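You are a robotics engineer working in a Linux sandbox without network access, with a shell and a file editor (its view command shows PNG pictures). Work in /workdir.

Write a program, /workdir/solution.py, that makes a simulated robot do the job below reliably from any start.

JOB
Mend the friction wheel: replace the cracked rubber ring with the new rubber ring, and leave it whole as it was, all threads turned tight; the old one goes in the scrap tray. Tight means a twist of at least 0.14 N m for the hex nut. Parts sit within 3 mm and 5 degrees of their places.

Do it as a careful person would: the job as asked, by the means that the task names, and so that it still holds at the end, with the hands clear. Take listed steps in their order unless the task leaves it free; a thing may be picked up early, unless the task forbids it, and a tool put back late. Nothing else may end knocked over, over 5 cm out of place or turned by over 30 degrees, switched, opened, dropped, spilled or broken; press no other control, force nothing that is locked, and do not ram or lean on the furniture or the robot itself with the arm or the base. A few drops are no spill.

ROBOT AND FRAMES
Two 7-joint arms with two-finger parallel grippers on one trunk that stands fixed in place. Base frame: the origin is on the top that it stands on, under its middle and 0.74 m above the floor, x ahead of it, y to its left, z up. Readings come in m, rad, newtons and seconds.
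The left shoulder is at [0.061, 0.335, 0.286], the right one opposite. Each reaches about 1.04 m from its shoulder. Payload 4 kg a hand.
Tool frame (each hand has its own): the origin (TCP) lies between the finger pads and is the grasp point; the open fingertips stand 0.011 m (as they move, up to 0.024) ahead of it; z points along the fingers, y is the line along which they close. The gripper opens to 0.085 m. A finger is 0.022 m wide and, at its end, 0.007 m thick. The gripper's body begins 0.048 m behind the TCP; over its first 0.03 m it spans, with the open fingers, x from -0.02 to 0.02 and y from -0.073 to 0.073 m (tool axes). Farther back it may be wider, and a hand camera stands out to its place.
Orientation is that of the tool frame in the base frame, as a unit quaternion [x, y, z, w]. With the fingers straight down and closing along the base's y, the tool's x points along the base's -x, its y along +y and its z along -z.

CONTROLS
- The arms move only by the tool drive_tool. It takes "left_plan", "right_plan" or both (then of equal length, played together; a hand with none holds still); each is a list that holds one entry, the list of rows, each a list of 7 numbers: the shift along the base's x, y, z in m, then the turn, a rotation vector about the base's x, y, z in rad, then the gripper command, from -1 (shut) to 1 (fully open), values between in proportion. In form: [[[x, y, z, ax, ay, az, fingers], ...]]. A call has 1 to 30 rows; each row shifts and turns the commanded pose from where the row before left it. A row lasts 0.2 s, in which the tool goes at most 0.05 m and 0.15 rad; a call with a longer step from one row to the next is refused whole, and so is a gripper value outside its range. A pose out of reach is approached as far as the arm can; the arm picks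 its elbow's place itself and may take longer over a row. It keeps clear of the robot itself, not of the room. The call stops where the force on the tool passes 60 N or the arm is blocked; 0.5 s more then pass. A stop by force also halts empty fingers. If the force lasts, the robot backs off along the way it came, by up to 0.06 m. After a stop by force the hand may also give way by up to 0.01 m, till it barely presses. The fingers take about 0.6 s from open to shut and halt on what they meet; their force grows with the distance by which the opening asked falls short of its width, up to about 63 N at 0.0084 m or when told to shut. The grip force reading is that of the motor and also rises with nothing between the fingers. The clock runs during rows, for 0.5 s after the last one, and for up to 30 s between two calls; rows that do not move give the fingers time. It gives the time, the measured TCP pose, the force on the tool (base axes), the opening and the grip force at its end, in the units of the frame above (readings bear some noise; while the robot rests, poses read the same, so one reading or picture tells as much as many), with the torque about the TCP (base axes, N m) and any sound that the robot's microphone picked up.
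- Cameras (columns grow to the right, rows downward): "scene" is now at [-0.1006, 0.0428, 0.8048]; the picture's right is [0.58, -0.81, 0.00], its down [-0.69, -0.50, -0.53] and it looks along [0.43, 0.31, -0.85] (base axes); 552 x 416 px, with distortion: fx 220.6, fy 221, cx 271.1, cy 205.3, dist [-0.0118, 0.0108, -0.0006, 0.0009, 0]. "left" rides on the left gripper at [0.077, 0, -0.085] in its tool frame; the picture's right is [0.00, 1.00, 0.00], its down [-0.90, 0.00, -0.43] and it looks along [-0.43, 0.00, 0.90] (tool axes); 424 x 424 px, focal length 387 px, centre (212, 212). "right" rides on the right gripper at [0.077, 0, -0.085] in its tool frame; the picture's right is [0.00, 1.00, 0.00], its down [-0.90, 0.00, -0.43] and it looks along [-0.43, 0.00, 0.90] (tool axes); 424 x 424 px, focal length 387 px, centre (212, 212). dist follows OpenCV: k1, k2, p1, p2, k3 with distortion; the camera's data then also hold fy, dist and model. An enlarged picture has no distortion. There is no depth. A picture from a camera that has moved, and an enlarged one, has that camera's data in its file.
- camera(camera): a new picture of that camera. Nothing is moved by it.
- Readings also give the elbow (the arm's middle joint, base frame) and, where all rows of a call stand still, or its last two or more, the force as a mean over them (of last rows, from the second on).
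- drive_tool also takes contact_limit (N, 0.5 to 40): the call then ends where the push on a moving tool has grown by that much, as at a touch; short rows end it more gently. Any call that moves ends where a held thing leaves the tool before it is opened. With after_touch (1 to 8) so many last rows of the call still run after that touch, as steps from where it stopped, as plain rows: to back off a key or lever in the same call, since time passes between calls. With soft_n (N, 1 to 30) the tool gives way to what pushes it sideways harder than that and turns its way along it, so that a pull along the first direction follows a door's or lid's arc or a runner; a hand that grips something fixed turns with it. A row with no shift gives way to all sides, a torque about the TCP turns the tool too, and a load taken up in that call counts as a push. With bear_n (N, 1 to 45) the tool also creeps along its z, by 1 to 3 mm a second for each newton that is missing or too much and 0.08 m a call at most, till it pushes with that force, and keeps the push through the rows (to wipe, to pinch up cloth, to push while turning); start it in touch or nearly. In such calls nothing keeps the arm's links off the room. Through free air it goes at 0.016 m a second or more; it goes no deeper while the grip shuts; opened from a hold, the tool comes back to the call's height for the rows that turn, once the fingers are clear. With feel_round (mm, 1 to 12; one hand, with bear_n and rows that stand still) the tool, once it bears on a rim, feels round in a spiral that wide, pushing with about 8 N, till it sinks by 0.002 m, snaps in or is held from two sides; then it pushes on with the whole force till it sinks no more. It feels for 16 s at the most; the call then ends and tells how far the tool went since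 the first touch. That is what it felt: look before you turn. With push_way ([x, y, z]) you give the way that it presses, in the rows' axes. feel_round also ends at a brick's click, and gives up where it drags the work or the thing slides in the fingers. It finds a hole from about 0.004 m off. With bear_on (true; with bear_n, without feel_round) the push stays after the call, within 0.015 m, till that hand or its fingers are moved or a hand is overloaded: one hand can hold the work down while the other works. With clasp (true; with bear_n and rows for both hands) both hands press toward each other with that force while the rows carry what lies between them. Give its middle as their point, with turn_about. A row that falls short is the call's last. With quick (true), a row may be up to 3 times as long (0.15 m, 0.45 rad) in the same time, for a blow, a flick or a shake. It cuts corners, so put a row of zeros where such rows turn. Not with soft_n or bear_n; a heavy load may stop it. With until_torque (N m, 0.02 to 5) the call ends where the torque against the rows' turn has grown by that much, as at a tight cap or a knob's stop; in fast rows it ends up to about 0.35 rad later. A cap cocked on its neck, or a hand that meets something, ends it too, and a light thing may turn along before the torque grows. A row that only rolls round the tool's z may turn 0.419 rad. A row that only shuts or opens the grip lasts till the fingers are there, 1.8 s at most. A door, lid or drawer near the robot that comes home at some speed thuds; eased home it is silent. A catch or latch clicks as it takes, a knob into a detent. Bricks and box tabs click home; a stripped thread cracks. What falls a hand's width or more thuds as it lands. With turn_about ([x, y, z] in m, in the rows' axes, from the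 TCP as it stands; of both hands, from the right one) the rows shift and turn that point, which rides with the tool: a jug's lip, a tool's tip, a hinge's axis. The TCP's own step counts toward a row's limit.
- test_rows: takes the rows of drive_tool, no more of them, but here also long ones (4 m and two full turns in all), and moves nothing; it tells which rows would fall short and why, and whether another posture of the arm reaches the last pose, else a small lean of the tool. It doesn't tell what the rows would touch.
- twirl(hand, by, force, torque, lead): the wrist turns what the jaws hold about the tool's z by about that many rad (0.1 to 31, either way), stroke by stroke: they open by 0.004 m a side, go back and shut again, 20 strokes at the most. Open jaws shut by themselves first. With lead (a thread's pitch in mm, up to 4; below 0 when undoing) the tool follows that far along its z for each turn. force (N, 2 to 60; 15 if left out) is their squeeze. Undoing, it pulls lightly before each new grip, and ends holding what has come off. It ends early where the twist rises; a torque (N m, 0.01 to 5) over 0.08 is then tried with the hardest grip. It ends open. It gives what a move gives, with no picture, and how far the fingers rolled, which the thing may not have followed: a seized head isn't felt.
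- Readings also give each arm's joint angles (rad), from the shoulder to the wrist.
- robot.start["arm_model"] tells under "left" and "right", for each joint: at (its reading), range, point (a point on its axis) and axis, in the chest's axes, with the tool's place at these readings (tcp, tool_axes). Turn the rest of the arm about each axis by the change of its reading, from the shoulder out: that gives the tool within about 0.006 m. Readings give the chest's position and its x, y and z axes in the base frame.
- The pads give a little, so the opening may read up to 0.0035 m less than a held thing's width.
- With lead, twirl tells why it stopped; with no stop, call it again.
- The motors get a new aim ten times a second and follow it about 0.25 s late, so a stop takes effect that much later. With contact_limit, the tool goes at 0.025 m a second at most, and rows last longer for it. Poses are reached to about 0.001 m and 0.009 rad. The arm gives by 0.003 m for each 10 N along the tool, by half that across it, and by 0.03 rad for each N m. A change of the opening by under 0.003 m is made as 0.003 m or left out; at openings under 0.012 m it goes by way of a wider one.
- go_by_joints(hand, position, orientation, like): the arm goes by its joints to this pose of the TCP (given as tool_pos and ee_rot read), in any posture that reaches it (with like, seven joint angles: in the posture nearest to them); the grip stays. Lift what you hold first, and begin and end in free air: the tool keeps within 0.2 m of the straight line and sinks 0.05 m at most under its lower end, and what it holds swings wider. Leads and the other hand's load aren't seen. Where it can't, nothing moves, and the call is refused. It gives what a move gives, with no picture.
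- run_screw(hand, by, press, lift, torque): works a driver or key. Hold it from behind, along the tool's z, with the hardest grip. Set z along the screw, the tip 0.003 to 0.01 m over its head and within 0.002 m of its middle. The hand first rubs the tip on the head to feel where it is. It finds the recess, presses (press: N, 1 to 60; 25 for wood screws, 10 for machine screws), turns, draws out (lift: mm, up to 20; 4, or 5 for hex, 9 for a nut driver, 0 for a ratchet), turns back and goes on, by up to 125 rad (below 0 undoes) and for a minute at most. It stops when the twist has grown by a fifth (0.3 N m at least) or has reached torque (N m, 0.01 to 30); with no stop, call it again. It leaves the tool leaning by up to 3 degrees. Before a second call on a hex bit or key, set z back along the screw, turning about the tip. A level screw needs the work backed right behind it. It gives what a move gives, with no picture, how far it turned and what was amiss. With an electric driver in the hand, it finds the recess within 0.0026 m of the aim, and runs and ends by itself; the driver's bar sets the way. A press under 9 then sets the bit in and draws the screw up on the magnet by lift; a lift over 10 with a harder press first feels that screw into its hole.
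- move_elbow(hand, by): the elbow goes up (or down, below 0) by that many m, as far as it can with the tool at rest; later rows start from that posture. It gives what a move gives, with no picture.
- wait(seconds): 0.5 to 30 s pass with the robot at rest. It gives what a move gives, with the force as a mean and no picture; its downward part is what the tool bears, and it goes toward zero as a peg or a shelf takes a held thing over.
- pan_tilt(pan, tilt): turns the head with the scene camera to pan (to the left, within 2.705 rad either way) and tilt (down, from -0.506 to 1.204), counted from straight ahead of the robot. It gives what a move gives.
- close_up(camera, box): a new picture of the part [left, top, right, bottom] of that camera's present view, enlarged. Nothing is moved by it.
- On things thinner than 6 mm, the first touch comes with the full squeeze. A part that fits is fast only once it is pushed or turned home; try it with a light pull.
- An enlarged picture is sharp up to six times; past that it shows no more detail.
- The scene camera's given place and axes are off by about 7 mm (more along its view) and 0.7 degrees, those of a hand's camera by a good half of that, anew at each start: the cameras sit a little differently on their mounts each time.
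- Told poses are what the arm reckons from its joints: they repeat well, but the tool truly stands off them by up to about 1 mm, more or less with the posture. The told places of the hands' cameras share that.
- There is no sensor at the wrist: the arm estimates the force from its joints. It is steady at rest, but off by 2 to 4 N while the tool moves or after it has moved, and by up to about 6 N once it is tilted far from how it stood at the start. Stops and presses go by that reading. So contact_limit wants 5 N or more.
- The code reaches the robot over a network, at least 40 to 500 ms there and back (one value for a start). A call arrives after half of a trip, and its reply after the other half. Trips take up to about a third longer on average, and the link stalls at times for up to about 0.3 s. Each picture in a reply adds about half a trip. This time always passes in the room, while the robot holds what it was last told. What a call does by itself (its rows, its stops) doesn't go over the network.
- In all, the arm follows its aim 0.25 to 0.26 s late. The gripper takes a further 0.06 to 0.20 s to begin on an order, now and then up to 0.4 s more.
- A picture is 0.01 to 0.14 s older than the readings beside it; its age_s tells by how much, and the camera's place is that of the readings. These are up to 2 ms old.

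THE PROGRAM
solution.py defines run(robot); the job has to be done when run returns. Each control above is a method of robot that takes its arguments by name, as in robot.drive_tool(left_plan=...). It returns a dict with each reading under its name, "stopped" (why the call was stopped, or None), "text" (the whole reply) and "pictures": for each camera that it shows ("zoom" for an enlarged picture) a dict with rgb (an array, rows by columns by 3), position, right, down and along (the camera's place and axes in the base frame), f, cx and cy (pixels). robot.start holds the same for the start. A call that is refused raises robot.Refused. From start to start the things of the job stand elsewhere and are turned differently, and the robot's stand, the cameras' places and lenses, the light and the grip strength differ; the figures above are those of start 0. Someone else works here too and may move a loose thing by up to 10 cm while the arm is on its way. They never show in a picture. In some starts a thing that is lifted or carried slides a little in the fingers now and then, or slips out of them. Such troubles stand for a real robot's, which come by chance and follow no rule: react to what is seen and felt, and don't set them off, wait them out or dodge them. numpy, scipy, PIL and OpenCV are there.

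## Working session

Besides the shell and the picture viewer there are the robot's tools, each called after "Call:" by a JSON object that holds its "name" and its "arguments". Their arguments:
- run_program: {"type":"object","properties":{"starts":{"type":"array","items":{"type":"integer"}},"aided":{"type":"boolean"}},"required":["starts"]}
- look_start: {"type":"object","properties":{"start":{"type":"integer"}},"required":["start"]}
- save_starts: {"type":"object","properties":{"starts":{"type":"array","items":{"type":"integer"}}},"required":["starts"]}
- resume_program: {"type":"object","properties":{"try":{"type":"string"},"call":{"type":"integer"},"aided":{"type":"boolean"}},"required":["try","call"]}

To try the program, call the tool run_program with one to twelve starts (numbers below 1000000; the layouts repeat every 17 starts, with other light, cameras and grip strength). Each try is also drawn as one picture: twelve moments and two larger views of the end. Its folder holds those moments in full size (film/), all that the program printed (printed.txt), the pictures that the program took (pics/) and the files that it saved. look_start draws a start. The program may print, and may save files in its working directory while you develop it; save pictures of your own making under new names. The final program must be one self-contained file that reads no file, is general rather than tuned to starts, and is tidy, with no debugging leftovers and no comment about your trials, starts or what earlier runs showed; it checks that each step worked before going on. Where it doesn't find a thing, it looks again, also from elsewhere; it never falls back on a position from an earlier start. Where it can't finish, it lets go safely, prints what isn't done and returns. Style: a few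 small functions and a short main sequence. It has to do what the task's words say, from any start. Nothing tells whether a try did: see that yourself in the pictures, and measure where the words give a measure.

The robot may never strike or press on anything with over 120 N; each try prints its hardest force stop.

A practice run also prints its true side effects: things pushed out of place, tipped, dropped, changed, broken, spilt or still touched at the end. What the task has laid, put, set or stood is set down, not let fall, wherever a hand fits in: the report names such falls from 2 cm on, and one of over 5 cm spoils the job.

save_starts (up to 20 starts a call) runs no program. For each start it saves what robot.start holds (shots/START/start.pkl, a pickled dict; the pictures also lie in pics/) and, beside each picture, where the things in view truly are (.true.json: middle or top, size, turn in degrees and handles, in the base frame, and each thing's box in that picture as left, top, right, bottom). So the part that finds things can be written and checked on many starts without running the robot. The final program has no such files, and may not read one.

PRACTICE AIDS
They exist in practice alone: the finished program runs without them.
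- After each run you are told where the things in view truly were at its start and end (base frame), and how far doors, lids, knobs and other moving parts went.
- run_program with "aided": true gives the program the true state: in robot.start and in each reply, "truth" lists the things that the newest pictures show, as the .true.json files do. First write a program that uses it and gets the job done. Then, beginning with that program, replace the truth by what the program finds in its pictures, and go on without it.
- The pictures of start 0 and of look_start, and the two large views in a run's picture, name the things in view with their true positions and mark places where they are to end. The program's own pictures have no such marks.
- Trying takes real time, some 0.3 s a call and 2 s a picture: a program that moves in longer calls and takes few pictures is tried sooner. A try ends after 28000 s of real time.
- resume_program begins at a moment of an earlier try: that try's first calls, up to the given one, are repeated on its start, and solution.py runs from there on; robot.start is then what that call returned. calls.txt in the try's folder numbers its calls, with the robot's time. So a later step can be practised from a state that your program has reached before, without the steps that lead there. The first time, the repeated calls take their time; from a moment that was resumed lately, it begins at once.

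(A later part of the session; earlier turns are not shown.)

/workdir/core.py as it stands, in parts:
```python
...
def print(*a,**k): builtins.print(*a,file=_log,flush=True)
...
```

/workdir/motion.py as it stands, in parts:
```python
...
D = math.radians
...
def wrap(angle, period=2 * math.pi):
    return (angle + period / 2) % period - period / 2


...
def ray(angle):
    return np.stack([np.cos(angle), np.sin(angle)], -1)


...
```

View /workdir/pics/m.png

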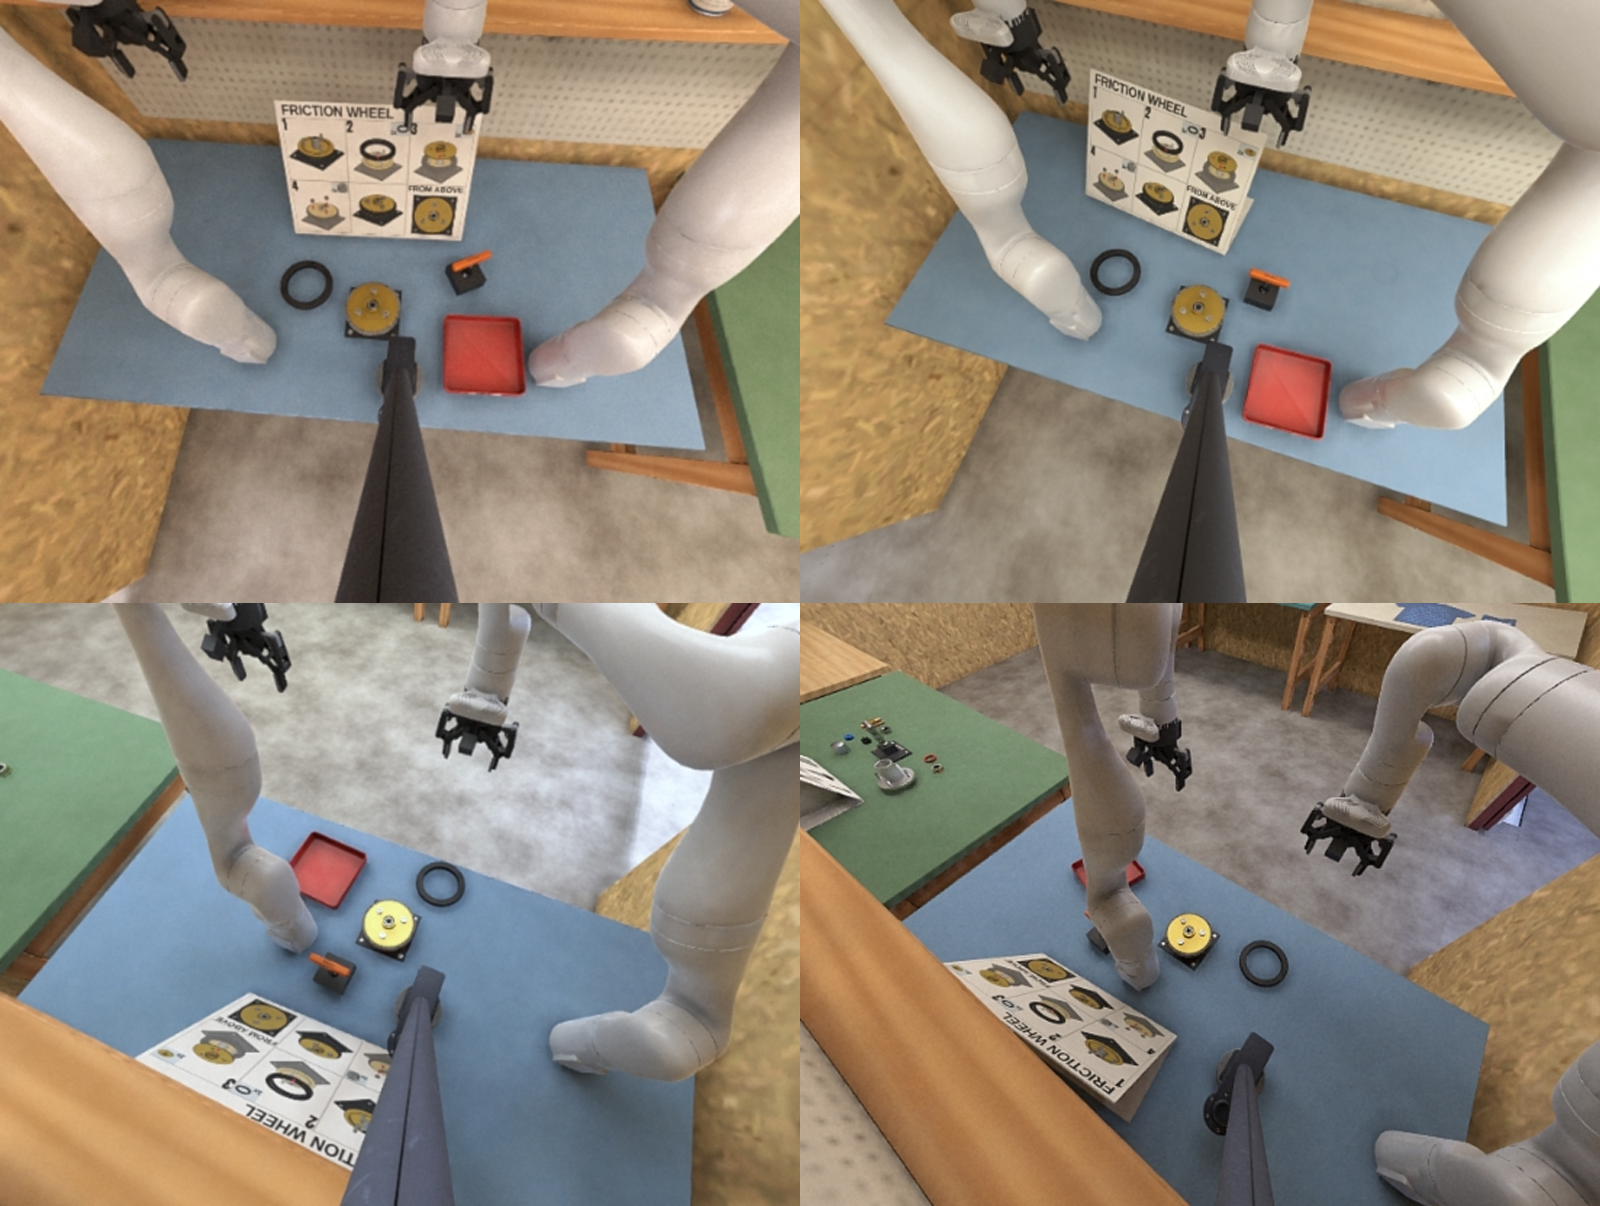

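```bash
cd /workdir && cat > vision.py <<'E'
import itertools
import cv2
from scipy.optimize import least_squares
from motion import *

# Weights on log(red, green, blue) that make each material stand out by about 1.
BRASS, STEEL, RED, BLACK = (0, 2, -2), (3, 0, -3), (2, -2, 0), (-0.6, -0.6, -0.6)


def rim(tint, radius, low, high, centre=(0, 0), count=24):
    """Points of a round wall: x, y, outward normal, foot, top, tint. A negative radius is a hole."""
    normals = ray(np.linspace(0, 2 * math.pi, count, endpoint=False))
    return np.array([[*(centre + radius * n), *n, low, high, *tint] for n in normals])


def flats(tint, depths, widths, low, high, count=5):
    """The same for a prism whose flats lie `depths` from its axis and are `widths` wide."""
    normals = ray(np.linspace(0, 2 * math.pi, len(depths), endpoint=False))
    return np.array([[*(d * n + w * s * np.array([-n[1], n[0]])), *n, low, high, *tint]
                     for n, d, w in zip(normals, depths, widths) for s in np.linspace(-0.35, 0.35, count)])


class Shape:
    def __init__(self, name, grain, period, radius, height, *walls):
        self.name, self.grain, self.period, self.radius, self.height = name, grain, period, radius, height
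        self.edges = np.vstack(walls)


THIRDS = 0.035 * ray(np.arange(3) * D(120))
WHEEL = Shape('wheel', 0.004, D(120), 0.07, 0.066, rim(BRASS, 0.056, 0.047, 0.05, count=36),
              rim(BRASS, -0.0125, 0.064, 0.064, count=12),
              *[rim(BRASS, -0.0068, 0.06, 0.06, c, 12) for c in THIRDS])
PLATE = Shape('side plate', 0.003, D(120), 0.056, 0.017, rim(BRASS, 0.056, 0, 0.003, count=36),
              *[rim(BRASS, -0.0048, 0, 0.003, c, 8) for c in THIRDS])
RING = Shape('new ring', 0.006, 0, 0.063, 0.014, rim(BLACK, 0.063, 0.002, 0.012), rim(BLACK, -0.046, 0.002, 0.012))
TRAY = Shape('scrap tray', 0.012, D(90), 0.11, 0.03, flats(RED, [0.085] * 4, [0.17] * 4, 0.004, 0.03))
HANDLE = Shape('wrench', 0.006, D(180), 0.05, 0.11, flats(RED, [0.045, 0.008] * 2, [0.012, 0.1] * 2, 0.092, 0.106))
STAND = Shape('wrench stand', 0.005, D(90), 0.05, 0.038, flats(BLACK, [0.035] * 4, [0.07] * 4, 0, 0.038))
NUT = Shape('nut', 0.0015, D(60), 0.008, 0.01, flats(STEEL, [0.0065] * 6, [0.0075] * 6, 0.01, 0.01, 3))


class View:
    """A picture with its camera; a hand's camera is corrected by that hand's `mount`."""

    def __init__(self, picture, hand=None):
        self.picture, self.hand = picture, hand
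        self.image = cv2.GaussianBlur(np.log(picture['rgb'].astype(np.float32) + 12), (0, 0), 0.8)
        self.told = np.array([picture[k] for k in ('right', 'down', 'along')])
        self.aim(hand.mount if hand else np.zeros(6))
        if hand:
            inner = hand.read('gripper_width') / 2 - 0.002
            for side in (-1, 1):
                corners = [(x, side * y, z) for x in (-0.015, 0.015) for z, outer in ((0.026, inner + 0.014), (-0.035, 0.075))
                           for y in (inner, outer)]
                pixels = self.project(hand.read('tool_pos') + Rot.from_quat(hand.read('ee_rot')).apply(corners))
                cv2.fillConvexPoly(self.image, cv2.convexHull(pixels.astype(np.int32)), (math.nan,) * 3)

    def aim(self, mount):
        self.position = self.picture['position'] + mount[:3] @ self.told
        self.axes = Rot.from_rotvec(mount[3:]).as_matrix() @ self.told

    def project(self, points):
        p, local = self.picture, (points - self.position) @ self.axes.T
        return local[..., :2] / np.maximum(local[..., 2:], 1e-3) * (p['f'], p.get('fy', p['f'])) + (p['cx'] - 0.5, p['cy'] - 0.5)

    def colours(self, points):
        """Log colours at points (rows x columns x 3); NaN where they are out of sight."""
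        return cv2.remap(self.image, self.project(points).astype(np.float32), None, cv2.INTER_LINEAR,
                         borderValue=(math.nan,) * 3)


def outline(view, shape, pose):
    """The shape's silhouette at pose (x, y, z, turn about z, y, x): points and their normals."""
    e, turn = shape.edges, Rot.from_euler('ZYX', pose[3:])
    normals = turn.apply(np.c_[e[:, 2:4], np.zeros(len(e))])
    foot, top = (pose[:3] + turn.apply(e[:, [0, 1, k]]) for k in (4, 5))
    facing = np.sum(normals * (view.position - top), axis=1, keepdims=True) > 0
    return np.where(facing, foot, top), normals


def contrast(view, shape, pose, shifts, depth):
    """How well the outline shows (0 to 1) at each shift from the pose, probed `depth` to either side."""
    points, normals = outline(view, shape, pose)
    points = points + shifts[:, None]
    step = view.colours(points - depth * normals) - view.colours(points + depth * normals)
    step = np.tanh(np.einsum('ijk,jk->ij', step, shape.edges[:, 6:]))
    return np.nansum(step, axis=1) / np.maximum(np.isfinite(step).sum(axis=1), 0.6 * len(normals))


def search(view, shape, pose, reach):
    """The pose within `reach` of the given one at which the outline shows best."""
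    steps = np.arange(-reach, reach + 1e-6, shape.grain)
    shifts = np.array([(x, y, 0) for x in steps for y in steps])
    count = max(1, round(shape.period / D(8)))
    poses = [pose + (0, 0, 0, wrap(k / count, 1) * shape.period, 0, 0) for k in range(count)]
    scores = np.array([contrast(view, shape, p, shifts, shape.grain) for p in poses])
    k, i = np.unravel_index(scores.argmax(), scores.shape)
    return poses[k] + (*shifts[i], 0, 0, 0), scores[k, i]


def trace(view, shape, pose, span):
    """Where the picture's edges lie near the outline: pixels, and their normals weighted by strength."""
    points, normals = outline(view, shape, pose)
    offsets = np.linspace(-span, span, 25)
    profile = np.einsum('ijk,ik->ij', view.colours(points[:, None] + offsets[:, None] * normals[:, None]), shape.edges[:, 6:])
    fall = np.nan_to_num(np.maximum(-np.gradient(profile, axis=1), 0)) * np.isfinite(profile).all(axis=1, keepdims=True)
    peak = np.maximum(fall - 0.5 * fall.max(axis=1, keepdims=True), 0) + 1e-9
    found = points + normals * (peak @ offsets / peak.sum(axis=1))[:, None]
    along = view.project(found + 0.001 * np.cross(normals, (0, 0, 1))) - view.project(found)
    weight = np.tanh(fall.sum(axis=1)) / (np.linalg.norm(along, axis=1) + 1e-9)
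    return view.project(found), along[:, ::-1] * (1, -1) * weight[:, None]


def fit(views, shape, pose, play=(0.02, 0.02, 0, 1, 0, 0), mount_play=0):
    """The pose that best lays the outline on the edges; with `mount_play` the camera's mount too."""
    scale = np.r_[play, np.ones(6) * mount_play]
    start = np.r_[pose, views[0].hand.mount if views[0].hand else np.zeros(6)]
    free, x = scale > 0, start.copy()

    def misfit(change):
        x[free] = start[free] + change * scale[free]
        misses = []
        for view, (pixels, normals) in zip(views, traces):
            view.aim(x[6:])
            misses.append(np.sum((view.project(outline(view, shape, x[:6])[0]) - pixels) * normals, axis=1))
        return np.r_[np.concatenate(misses), change]

    change = np.zeros(free.sum())
    for span in np.geomspace(1.5 * shape.grain, 0.5 * shape.grain, 3):
        pixel = np.linalg.norm(views[0].position - x[:3]) / views[0].picture['f']
        traces = [trace(view, shape, x[:6], max(span, 3 * pixel)) for view in views]
        change = least_squares(misfit, change, loss='soft_l1', f_scale=0.7).x
        misfit(change)
    return x[:6], x[6:]
E
cat > vtest.py <<'E'
import pickle,sys,time
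from vision import *
np.set_printoptions(precision=4,suppress=True,linewidth=200)
class FH:
    def __init__(s,side): s.side=side; s.mount=np.zeros(6); s.state=None
    def read(s,n): return np.array(s.state[f'{s.side}_{n}'])
def load(s,run='023'):
    d=pickle.load(open(f'runs/{run}_start{s}/data.pkl','rb')); T={}
    for e in d:
        for t in e['truth']: T[t['name']]=t
    return d,T
def view(e,H):
    if e['side']=='scene': return View(e['pic'])
    H[e['side']].state=e['state']; return View(e['pic'],H[e['side']])
def draw(v,shape,pose,k=2,im=None):
    if im is None: im=cv2.resize(v.picture['rgb'],None,fx=k,fy=k,interpolation=cv2.INTER_CUBIC)
    for u in v.project(outline(v,shape,pose)[0]):
        if np.abs(u).max()<3000: cv2.circle(im,tuple(np.round(((u+.5)*k-.5)*16).astype(int)),20,(255,0,255),-1,cv2.LINE_AA,4)
    return im
def calib(d,T,H,side,shape=WHEEL):
    W=np.array(T['side plate']['centre'][:2])
    vs=[view(e,H) for e in d if e['tag']=='wheel' and e['side']==side]
    if not vs: return None
    ps=[search(v,shape,np.r_[W+(0.008,-0.01),0,0,0,0],0.03) for v in vs]
    ps1=np.array([fit([v],shape,p,(0.02,0.02,0.004,1,0,0))[0] for v,(p,s) in zip(vs,ps)])
    pose=ps1.mean(0); pose[2]=0; pose[3]=ps1[0,3]
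    pose,m=fit(vs,shape,pose,(0.02,0.02,0.0005,1,0,0),np.array([.004]*3+[.007]*3))
    H[side].mount=m
    ps2=np.array([fit([v],shape,pose,(0.02,0.02,0.004,1,0,0))[0] for v in vs])
    return vs,pose,m,[s for p,s in ps],ps1,ps2,W
if __name__=='__main__':
    ims=[]
    for s in range(17,26):
        d,T=load(s); H={k:FH(k) for k in('left','right')}
        for side in H:
            t=time.time(); r=calib(d,T,H,side)
            if r is None: continue
            vs,pose,m,sc,ps1,ps2,W=r
            print(s,side[0],len(vs),'err',((pose[:3]-(*W,0))*1e3).round(2),'ang %.1f'%math.degrees(pose[3]),'mount',(m[:3]*1e3).round(1),np.degrees(m[3:]).round(2),'sc',np.round(sc,2),'spread',(ps1[:,:3].std(0)*1e3).round(1),(ps2[:,:3].std(0)*1e3).round(2),'%.1fs'%(time.time()-t))
            ims.append(draw(vs[0],WHEEL,pose)[100:620,160:690])
    cv2.imwrite('pics/m.png',np.vstack([np.hstack(ims[k:k+3]) for k in range(0,6,3)])[...,::-1])
E
python3 vtest.py
```

```text
17 l 4 err [ 0.1  -0.98  1.29] ang 59.8 mount [-2.3  2.5 -1.2] [ 0.68 -0.44 -0.02] sc [0.71 0.85 0.84 0.85] spread [1.7 2.6 0.6] [0.24 0.21 0.43] 0.3s
17 r 4 err [ 1.32 -0.76  0.01] ang 60.1 mount [ 2.1 -1.7  2. ] [0.16 0.12 0.06] sc [0.76 0.86 0.83 0.85] spread [1.3 0.6 0.6] [0.17 0.13 0.63] 0.3s
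18 l 4 err [-0.27 -1.37  0.16] ang -59.7 mount [ 4.6  1.2 -6.1] [0.36 0.12 0.03] sc [0.82 0.8  0.88 0.82] spread [2.1 2.9 0.1] [0.07 0.16 0.18] 0.3s
18 r 4 err [ 0.65 -1.   -0.01] ang -59.7 mount [ 1.  -2.6 -6.2] [0.02 0.06 0.07] sc [0.8  0.88 0.85 0.83] spread [2.  3.6 0.4] [0.17 0.15 0.39] 0.2s
19 l 2 err [0.54 0.25 0.05] ang -59.9 mount [ 1.3 -4.1  2.1] [-0.19 -0.06  0.01] sc [0.85 0.84] spread [0.9 0.8 0.3] [0.01 0.03 0.07] 0.1s
19 r 4 err [-0.05  2.06  1.64] ang -60.2 mount [ -1.7  -1.5 -10.1] [ 0.11  0.18 -0.08] sc [0.84 0.88 0.79 0.88] spread [3.  4.8 0.9] [0.2  0.09 0.48] 0.3s
20 l 4 err [-0.07 -0.74 -0.04] ang 59.8 mount [-2.2  6.  -4.6] [-0.01 -0.05 -0.02] sc [0.82 0.87 0.86 0.86] spread [1.6 2.7 0.3] [0.08 0.06 0.3 ] 0.3s
20 r 4 err [ 0.62 -0.71  1.24] ang -59.7 mount [ 0.5  0.7 -0.3] [-0.36  0.25  0.07] sc [0.81 0.86 0.8  0.83] spread [0.5 0.5 0.2] [0.15 0.16 0.13] 0.3s
21 l 4 err [-0.86 -0.23 -0.06] ang -59.5 mount [ 0.6  0.7 -6.2] [-0.19  0.57  0.16] sc [0.85 0.81 0.84 0.87] spread [2.4 1.2 0.5] [0.18 0.19 0.47] 0.3s
21 r 4 err [ 0.41 -1.5   0.02] ang 59.9 mount [ 2.4 -1.4 -1.1] [-0.22  0.19  0.14] sc [0.84 0.87 0.87 0.84] spread [1.2 2.1 0.3] [0.12 0.14 0.27] 0.3s
22 l 4 err [-0.13 -1.01  0.03] ang 59.9 mount [ 4.  -3.2  2. ] [-0.12 -0.    0.05] sc [0.86 0.87 0.86 0.85] spread [3.  2.4 0.2] [0.18 0.09 0.18] 0.3s
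22 r 4 err [ 1.01 -0.75  0.28] ang 59.7 mount [ 0.7  0.9 -4.9] [-0.42 -0.07  0.06] sc [0.86 0.87 0.83 0.81] spread [1.2 2.4 0.6] [0.05 0.09 0.22] 0.3s
23 l 4 err [-1.17 -0.6  -0.02] ang 60.0 mount [ 5.6  0.5 -2. ] [-0.19  0.02  0.03] sc [0.8  0.78 0.88 0.87] spread [2.9 3.7 0.6] [0.11 0.14 0.6 ] 0.3s
23 r 4 err [-0.81 -2.17  0.02] ang 59.4 mount [6.4 0.9 8.1] [ 0.1  -0.11  0.02] sc [0.79 0.82 0.8  0.82] spread [3.  6.1 0.5] [0.16 0.12 0.54] 0.3s
24 l 3 err [-0.91  0.5  -0.04] ang -60.0 mount [-0.7  2.1 -3.8] [-0.34 -0.11 -0.06] sc [0.83 0.81 0.81] spread [0.9 0.7 0.1] [0.03 0.03 0.11] 0.2s
24 r 4 err [-1.23  0.69  1.76] ang 59.7 mount [ 3.2 -0.1 -0.8] [-0.    0.04  0.05] sc [0.85 0.87 0.82 0.84] spread [1.9 1.5 0.3] [0.12 0.15 0.38] 0.3s
25 l 4 err [ 0.84 -1.67  0.03] ang 59.9 mount [ 2.2 -0.8  2.2] [ 0.36 -0.09  0.01] sc [0.84 0.87 0.83 0.87] spread [2.1 1.3 0.4] [0.11 0.12 0.37] 0.3s
25 r 4 err [ 0.26 -1.38  1.27] ang 59.7 mount [-0.7 -1.7 -4.4] [ 0.19 -0.11 -0.02] sc [0.86 0.87 0.84 0.84] spread [1.  2.5 0.5] [0.09 0.07 0.1 ] 0.3s
```

View /workdir/pics/m.png

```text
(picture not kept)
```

```bash
cd /workdir && cat > gfit.py <<'E'
from vtest import *
import vision
def mk(g):
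    return Shape('wheel', 0.004, D(120), 0.07, 0.066, rim(BRASS, g[0], g[1], g[2], count=36),
              rim(BRASS, -g[3], g[4], g[4], count=12),
              *[rim(BRASS, -g[5], 0.06, 0.06, c, 12) for c in THIRDS])
g=np.array([0.056,0.047,0.05,0.0125,0.064,0.0068])
sets=[]
for s in range(17,26):
    d,T=load(s)
    for side in('left','right'):
        H={k:FH(k) for k in('left','right')}
        r=calib(d,T,H,side); sets.append([s,side,r[0],r[1],r[2],r[6]])
for it in range(2):
    sh=mk(g); TR=[]
    for S in sets:
        for v in S[2]: v.aim(S[4])
        TR.append([trace(v,sh,S[3],0.002) for v in S[2]])
    x0=np.r_[g,np.concatenate([np.r_[S[3][:4],S[4]] for S in sets])]
    def res(x):
        sh=mk(x[:6]); out=[]
        for i,S in enumerate(sets):
            q=x[6+10*i:16+10*i]; pose=np.r_[q[:4],0,0]
            for v,(px,n) in zip(S[2],TR[i]):
                v.aim(q[4:]); out.append(np.sum((v.project(outline(v,sh,pose)[0])-px)*n,1))
            out.append(np.r_[q[2]/0.0005,q[4:7]/0.004,q[7:]/0.007])
        return np.concatenate(out)
    from scipy.sparse import lil_matrix
    n=len(res(x0)); J=lil_matrix((n,len(x0))); k=0
    for i,S in enumerate(sets):
        m=len(S[2])*len(sh.edges)+7; J[k:k+m,:6]=1; J[k:k+m,6+10*i:16+10*i]=1; k+=m
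    r=least_squares(res,x0,jac_sparsity=J,x_scale=0.001,loss='soft_l1',f_scale=0.7,tr_options=dict(atol=1e-10,btol=1e-10),max_nfev=25)
    g=r.x[:6]; print(g*1e3,np.std(r.fun))
    for i,S in enumerate(sets):
        q=r.x[6+10*i:16+10*i]; S[3]=np.r_[q[:4],0,0]; S[4]=q[4:]
for S in sets: print(S[0],S[1],((S[3][:3]-(*S[5],0))*1e3).round(2),(S[4][:3]*1e3).round(1),np.degrees(S[4][3:]).round(2))
print(np.mean([S[4] for S in sets],0)*1e3,np.std([S[4] for S in sets],0)*1e3)
E
python3 gfit.py
```

```text
[55.9206 47.8211 49.9028 11.6045 62.4551  7.3246] 0.5387890438522658
[55.9284 47.8691 49.8934 11.4613 61.969   7.3353] 0.552213955835478
17 left [ 0.14 -0.94  0.82] [-2.4  2.1 -0.2] [ 0.72 -0.49 -0.04]
17 right [ 1.37 -0.72  0.01] [ 2.3 -2.1  2.5] [0.25 0.18 0.07]
18 left [-0.22 -1.36  0.1 ] [ 4.6  1.  -5.4] [0.38 0.13 0.03]
18 right [ 0.7  -0.97 -0.02] [ 1.1 -2.8 -5.7] [0.04 0.07 0.1 ]
19 left [0.48 0.35 0.05] [ 1.2 -3.8  2.5] [-0.26 -0.05  0.  ]
19 right [0.   2.1  1.25] [-1.6 -1.8 -9.3] [ 0.13  0.19 -0.08]
20 left [-0.03 -0.69 -0.04] [-2.1  5.8 -4.3] [ 0.02 -0.04 -0.02]
20 right [ 0.66 -0.68  0.9 ] [0.4 0.4 0.5] [-0.35  0.22  0.06]
21 left [-0.79 -0.2  -0.06] [ 0.6  0.5 -5.7] [-0.17  0.58  0.16]
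21 right [ 0.46 -1.46  0.03] [ 2.4 -1.6 -0.7] [-0.19  0.19  0.14]
22 left [-0.07 -0.97  0.03] [ 4.  -3.1  2.3] [-0.17  0.01  0.05]
22 right [ 1.05 -0.74  0.13] [ 0.5  0.9 -4.3] [-0.44 -0.12  0.09]
23 left [-1.12 -0.54 -0.02] [ 5.9  0.2 -1.5] [-0.12  0.1   0.06]
23 right [-0.78 -2.13  0.04] [6.8 0.4 8.5] [ 0.21 -0.01  0.08]
24 left [-0.84  0.51 -0.04] [-0.7  2.3 -3.2] [-0.4  -0.13 -0.02]
24 right [-1.22  0.71  1.35] [ 3.  -0.4 -0. ] [ 0.01 -0.02  0.02]
25 left [ 0.82 -1.64  0.03] [ 2.2 -0.8  2.6] [ 0.36 -0.09  0.01]
25 right [ 0.3  -1.32  0.83] [-0.9 -2.1 -3.5] [ 0.21 -0.16 -0.01]
[ 1.5104 -0.272  -1.3802  0.2357  0.5333  0.6839] [2.5731 2.2509 4.1209 5.1785 3.7015 1.0718]
```

```bash
cd /workdir && python3 - <<'E'
import re
s=open('vision.py').read()
s=s.replace("rim(BRASS, 0.056, 0.047, 0.05, count=36)","rim(BRASS, 0.056, 0.048, 0.05, count=36)").replace("rim(BRASS, -0.0125, 0.064, 0.064, count=12)","rim(BRASS, -0.0115, 0.062, 0.062, count=12)").replace("rim(BRASS, -0.0068, 0.06","rim(BRASS, -0.0073, 0.06")
open('vision.py','w').write(s)
E
cat > vtest2.py <<'E'
from vtest import *
ims=[]
for s in range(17,26):
    d,T=load(s); H={k:FH(k) for k in('left','right')}
    off={}
    for side in H:
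        r=calib(d,T,H,side); off[side]=r[1][:2]-r[6]
    for e in d:
        for tag,name,shape in (('wrench','socket wrench',HANDLE),('wrench','wrench stand',STAND),('new rubber ring','new rubber ring',RING),('scrap tray','scrap tray',TRAY)):
            if e['tag']!=tag: continue
            v=view(e,H); t=T[name]; c=np.array(t['centre'][:2])
            p,sc=search(v,shape,np.r_[c+(0.011,-0.007),0,0,0,0],0.1)
            q,_=fit([v],shape,p); 
            print(s,e['side'][0],shape.name[:12].ljust(12),'sc %.2f %.2f'%(sc,contrast(v,shape,q,np.zeros((1,3)),shape.grain/2)[0]),'err',((q[:2]-c-off[e['side']])*1e3).round(1),'ang %.1f'%(math.degrees(wrap(q[3]-D(t['yaw']),shape.period)) if shape.period else 0))
            if s in(19,23): ims.append(draw(v,shape,q,1))
while len(ims)%4: ims.append(0*ims[0])
cv2.imwrite('pics/m.png',np.vstack([np.hstack(ims[k:k+4]) for k in range(0,len(ims),4)])[...,::-1])
E
python3 vtest2.py | sort -k3,4 -s
```

```text
17 l new ring     sc 0.85 0.73 err [-0.3 -0.1] ang 0.0
17 r new ring     sc 0.78 0.67 err [ 0.3 -0.2] ang 0.0
18 r new ring     sc 0.87 0.80 err [-0.3  0.1] ang 0.0
19 r new ring     sc 0.86 0.81 err [-0.3 -0.2] ang 0.0
20 r new ring     sc 0.87 0.75 err [-0.8  0.2] ang 0.0
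22 r new ring     sc 0.79 0.74 err [-0.1  0.7] ang 0.0
23 l new ring     sc 0.79 0.68 err [-0.7 -0. ] ang 0.0
23 r new ring     sc 0.76 0.69 err [-0.7 -0.3] ang 0.0
24 r new ring     sc 0.79 0.70 err [ 0.1 -0.1] ang 0.0
25 r new ring     sc 0.80 0.75 err [-0.   0.4] ang 0.0
17 l scrap tray   sc 0.65 0.66 err [0.4 0.6] ang 0.1
18 r scrap tray   sc 0.73 0.82 err [-0.1 -0.3] ang 0.0
18 l scrap tray   sc 0.65 0.66 err [-0.6  0.1] ang 0.3
19 r scrap tray   sc 0.66 0.57 err [-0.2  0.3] ang -0.3
19 l scrap tray   sc 0.66 0.66 err [0.8 0.5] ang -0.3
20 r scrap tray   sc 0.65 0.58 err [ 0.9 -1.1] ang 0.3
20 l scrap tray   sc 0.47 0.41 err [ 0.6 -0.1] ang 0.0
21 r scrap tray   sc 0.74 0.74 err [-0.9 -0.1] ang -0.1
21 l scrap tray   sc 0.73 0.82 err [-1.5 -0.4] ang 0.5
22 r scrap tray   sc 0.69 0.66 err [-1.2 -0.1] ang -0.4
22 l scrap tray   sc 0.65 0.74 err [-0.5  0.5] ang 0.1
23 l scrap tray   sc 0.65 0.66 err [ 0.3 -0.1] ang -1.2
24 r scrap tray   sc 0.64 0.49 err [-0.9 -0.1] ang -0.6
24 l scrap tray   sc 0.70 0.66 err [-0.3  0.2] ang -0.4
25 r scrap tray   sc 0.73 0.74 err [-1. -0.] ang -0.3
25 l scrap tray   sc 0.65 0.49 err [0.6 0.2] ang 0.1
17 l wrench       sc 0.86 0.85 err [ 0.1 -0.5] ang 0.1
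17 l wrench       sc 0.85 0.85 err [-0.1 -0.5] ang 0.1
18 r wrench       sc 0.85 0.83 err [ 0.  -0.6] ang 0.1
18 r wrench       sc 0.86 0.85 err [ 0.2 -1.1] ang 0.1
19 r wrench       sc 0.80 0.74 err [ 0.4 -1.7] ang -0.3
19 r wrench       sc 0.82 0.77 err [ 0.6 -1.7] ang -0.2
20 r wrench       sc 0.87 0.87 err [ 0.  -1.5] ang 0.3
20 r wrench       sc 0.86 0.86 err [-0.2 -2. ] ang 0.2
21 r wrench       sc 0.87 0.87 err [ 0.4 -1.3] ang -0.7
21 r wrench       sc 0.87 0.86 err [ 0.3 -1.5] ang -0.7
22 r wrench       sc 0.83 0.76 err [ 0.6 -0.3] ang 0.7
22 r wrench       sc 0.83 0.80 err [ 0.3 -0.6] ang 0.6
23 l wrench       sc 0.87 0.86 err [-0.2  1.3] ang 0.1
23 l wrench       sc 0.87 0.85 err [-0.2  1.3] ang 0.1
24 r wrench       sc 0.86 0.87 err [-0.2 -1.3] ang -0.1
24 r wrench       sc 0.84 0.85 err [-0.4 -1.4] ang -0.0
25 r wrench       sc 0.85 0.85 err [ 0.5 -0.9] ang -0.4
25 r wrench       sc 0.84 0.83 err [ 0.6 -0.8] ang -0.5
17 l wrench stand sc 0.72 0.63 err [0.4 0.4] ang 0.3
17 l wrench stand sc 0.71 0.65 err [0.2 0.2] ang 0.1
18 r wrench stand sc 0.73 0.63 err [-0.7  0.4] ang 0.5
18 r wrench stand sc 0.59 0.55 err [-0.3 -0.3] ang 0.2
19 r wrench stand sc 0.68 0.61 err [ 0.3 -0.9] ang -0.3
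19 r wrench stand sc 0.74 0.67 err [ 0.5 -1.1] ang -0.2
20 r wrench stand sc 0.76 0.69 err [-0.  -0.7] ang 0.3
20 r wrench stand sc 0.78 0.72 err [-0.2 -1.4] ang 0.4
21 r wrench stand sc 0.70 0.58 err [-0.  -0.6] ang -0.4
21 r wrench stand sc 0.74 0.64 err [-0.  -0.7] ang -0.5
22 r wrench stand sc 0.70 0.61 err [0.1 0.8] ang 0.6
22 r wrench stand sc 0.78 0.73 err [ 106.6 -110.2] ang -18.2
23 l wrench stand sc 0.66 0.59 err [-0.2 -0.2] ang 0.2
23 l wrench stand sc 0.65 0.66 err [-0.2  0.5] ang 0.3
24 r wrench stand sc 0.71 0.68 err [-0.1 -0.7] ang -0.1
24 r wrench stand sc 0.75 0.75 err [-0.2 -0.7] ang -0.1
25 r wrench stand sc 0.72 0.68 err [116.4   7.2] ang -21.1
25 r wrench stand sc 0.70 0.65 err [ 0.4 -0.6] ang -0.4
```

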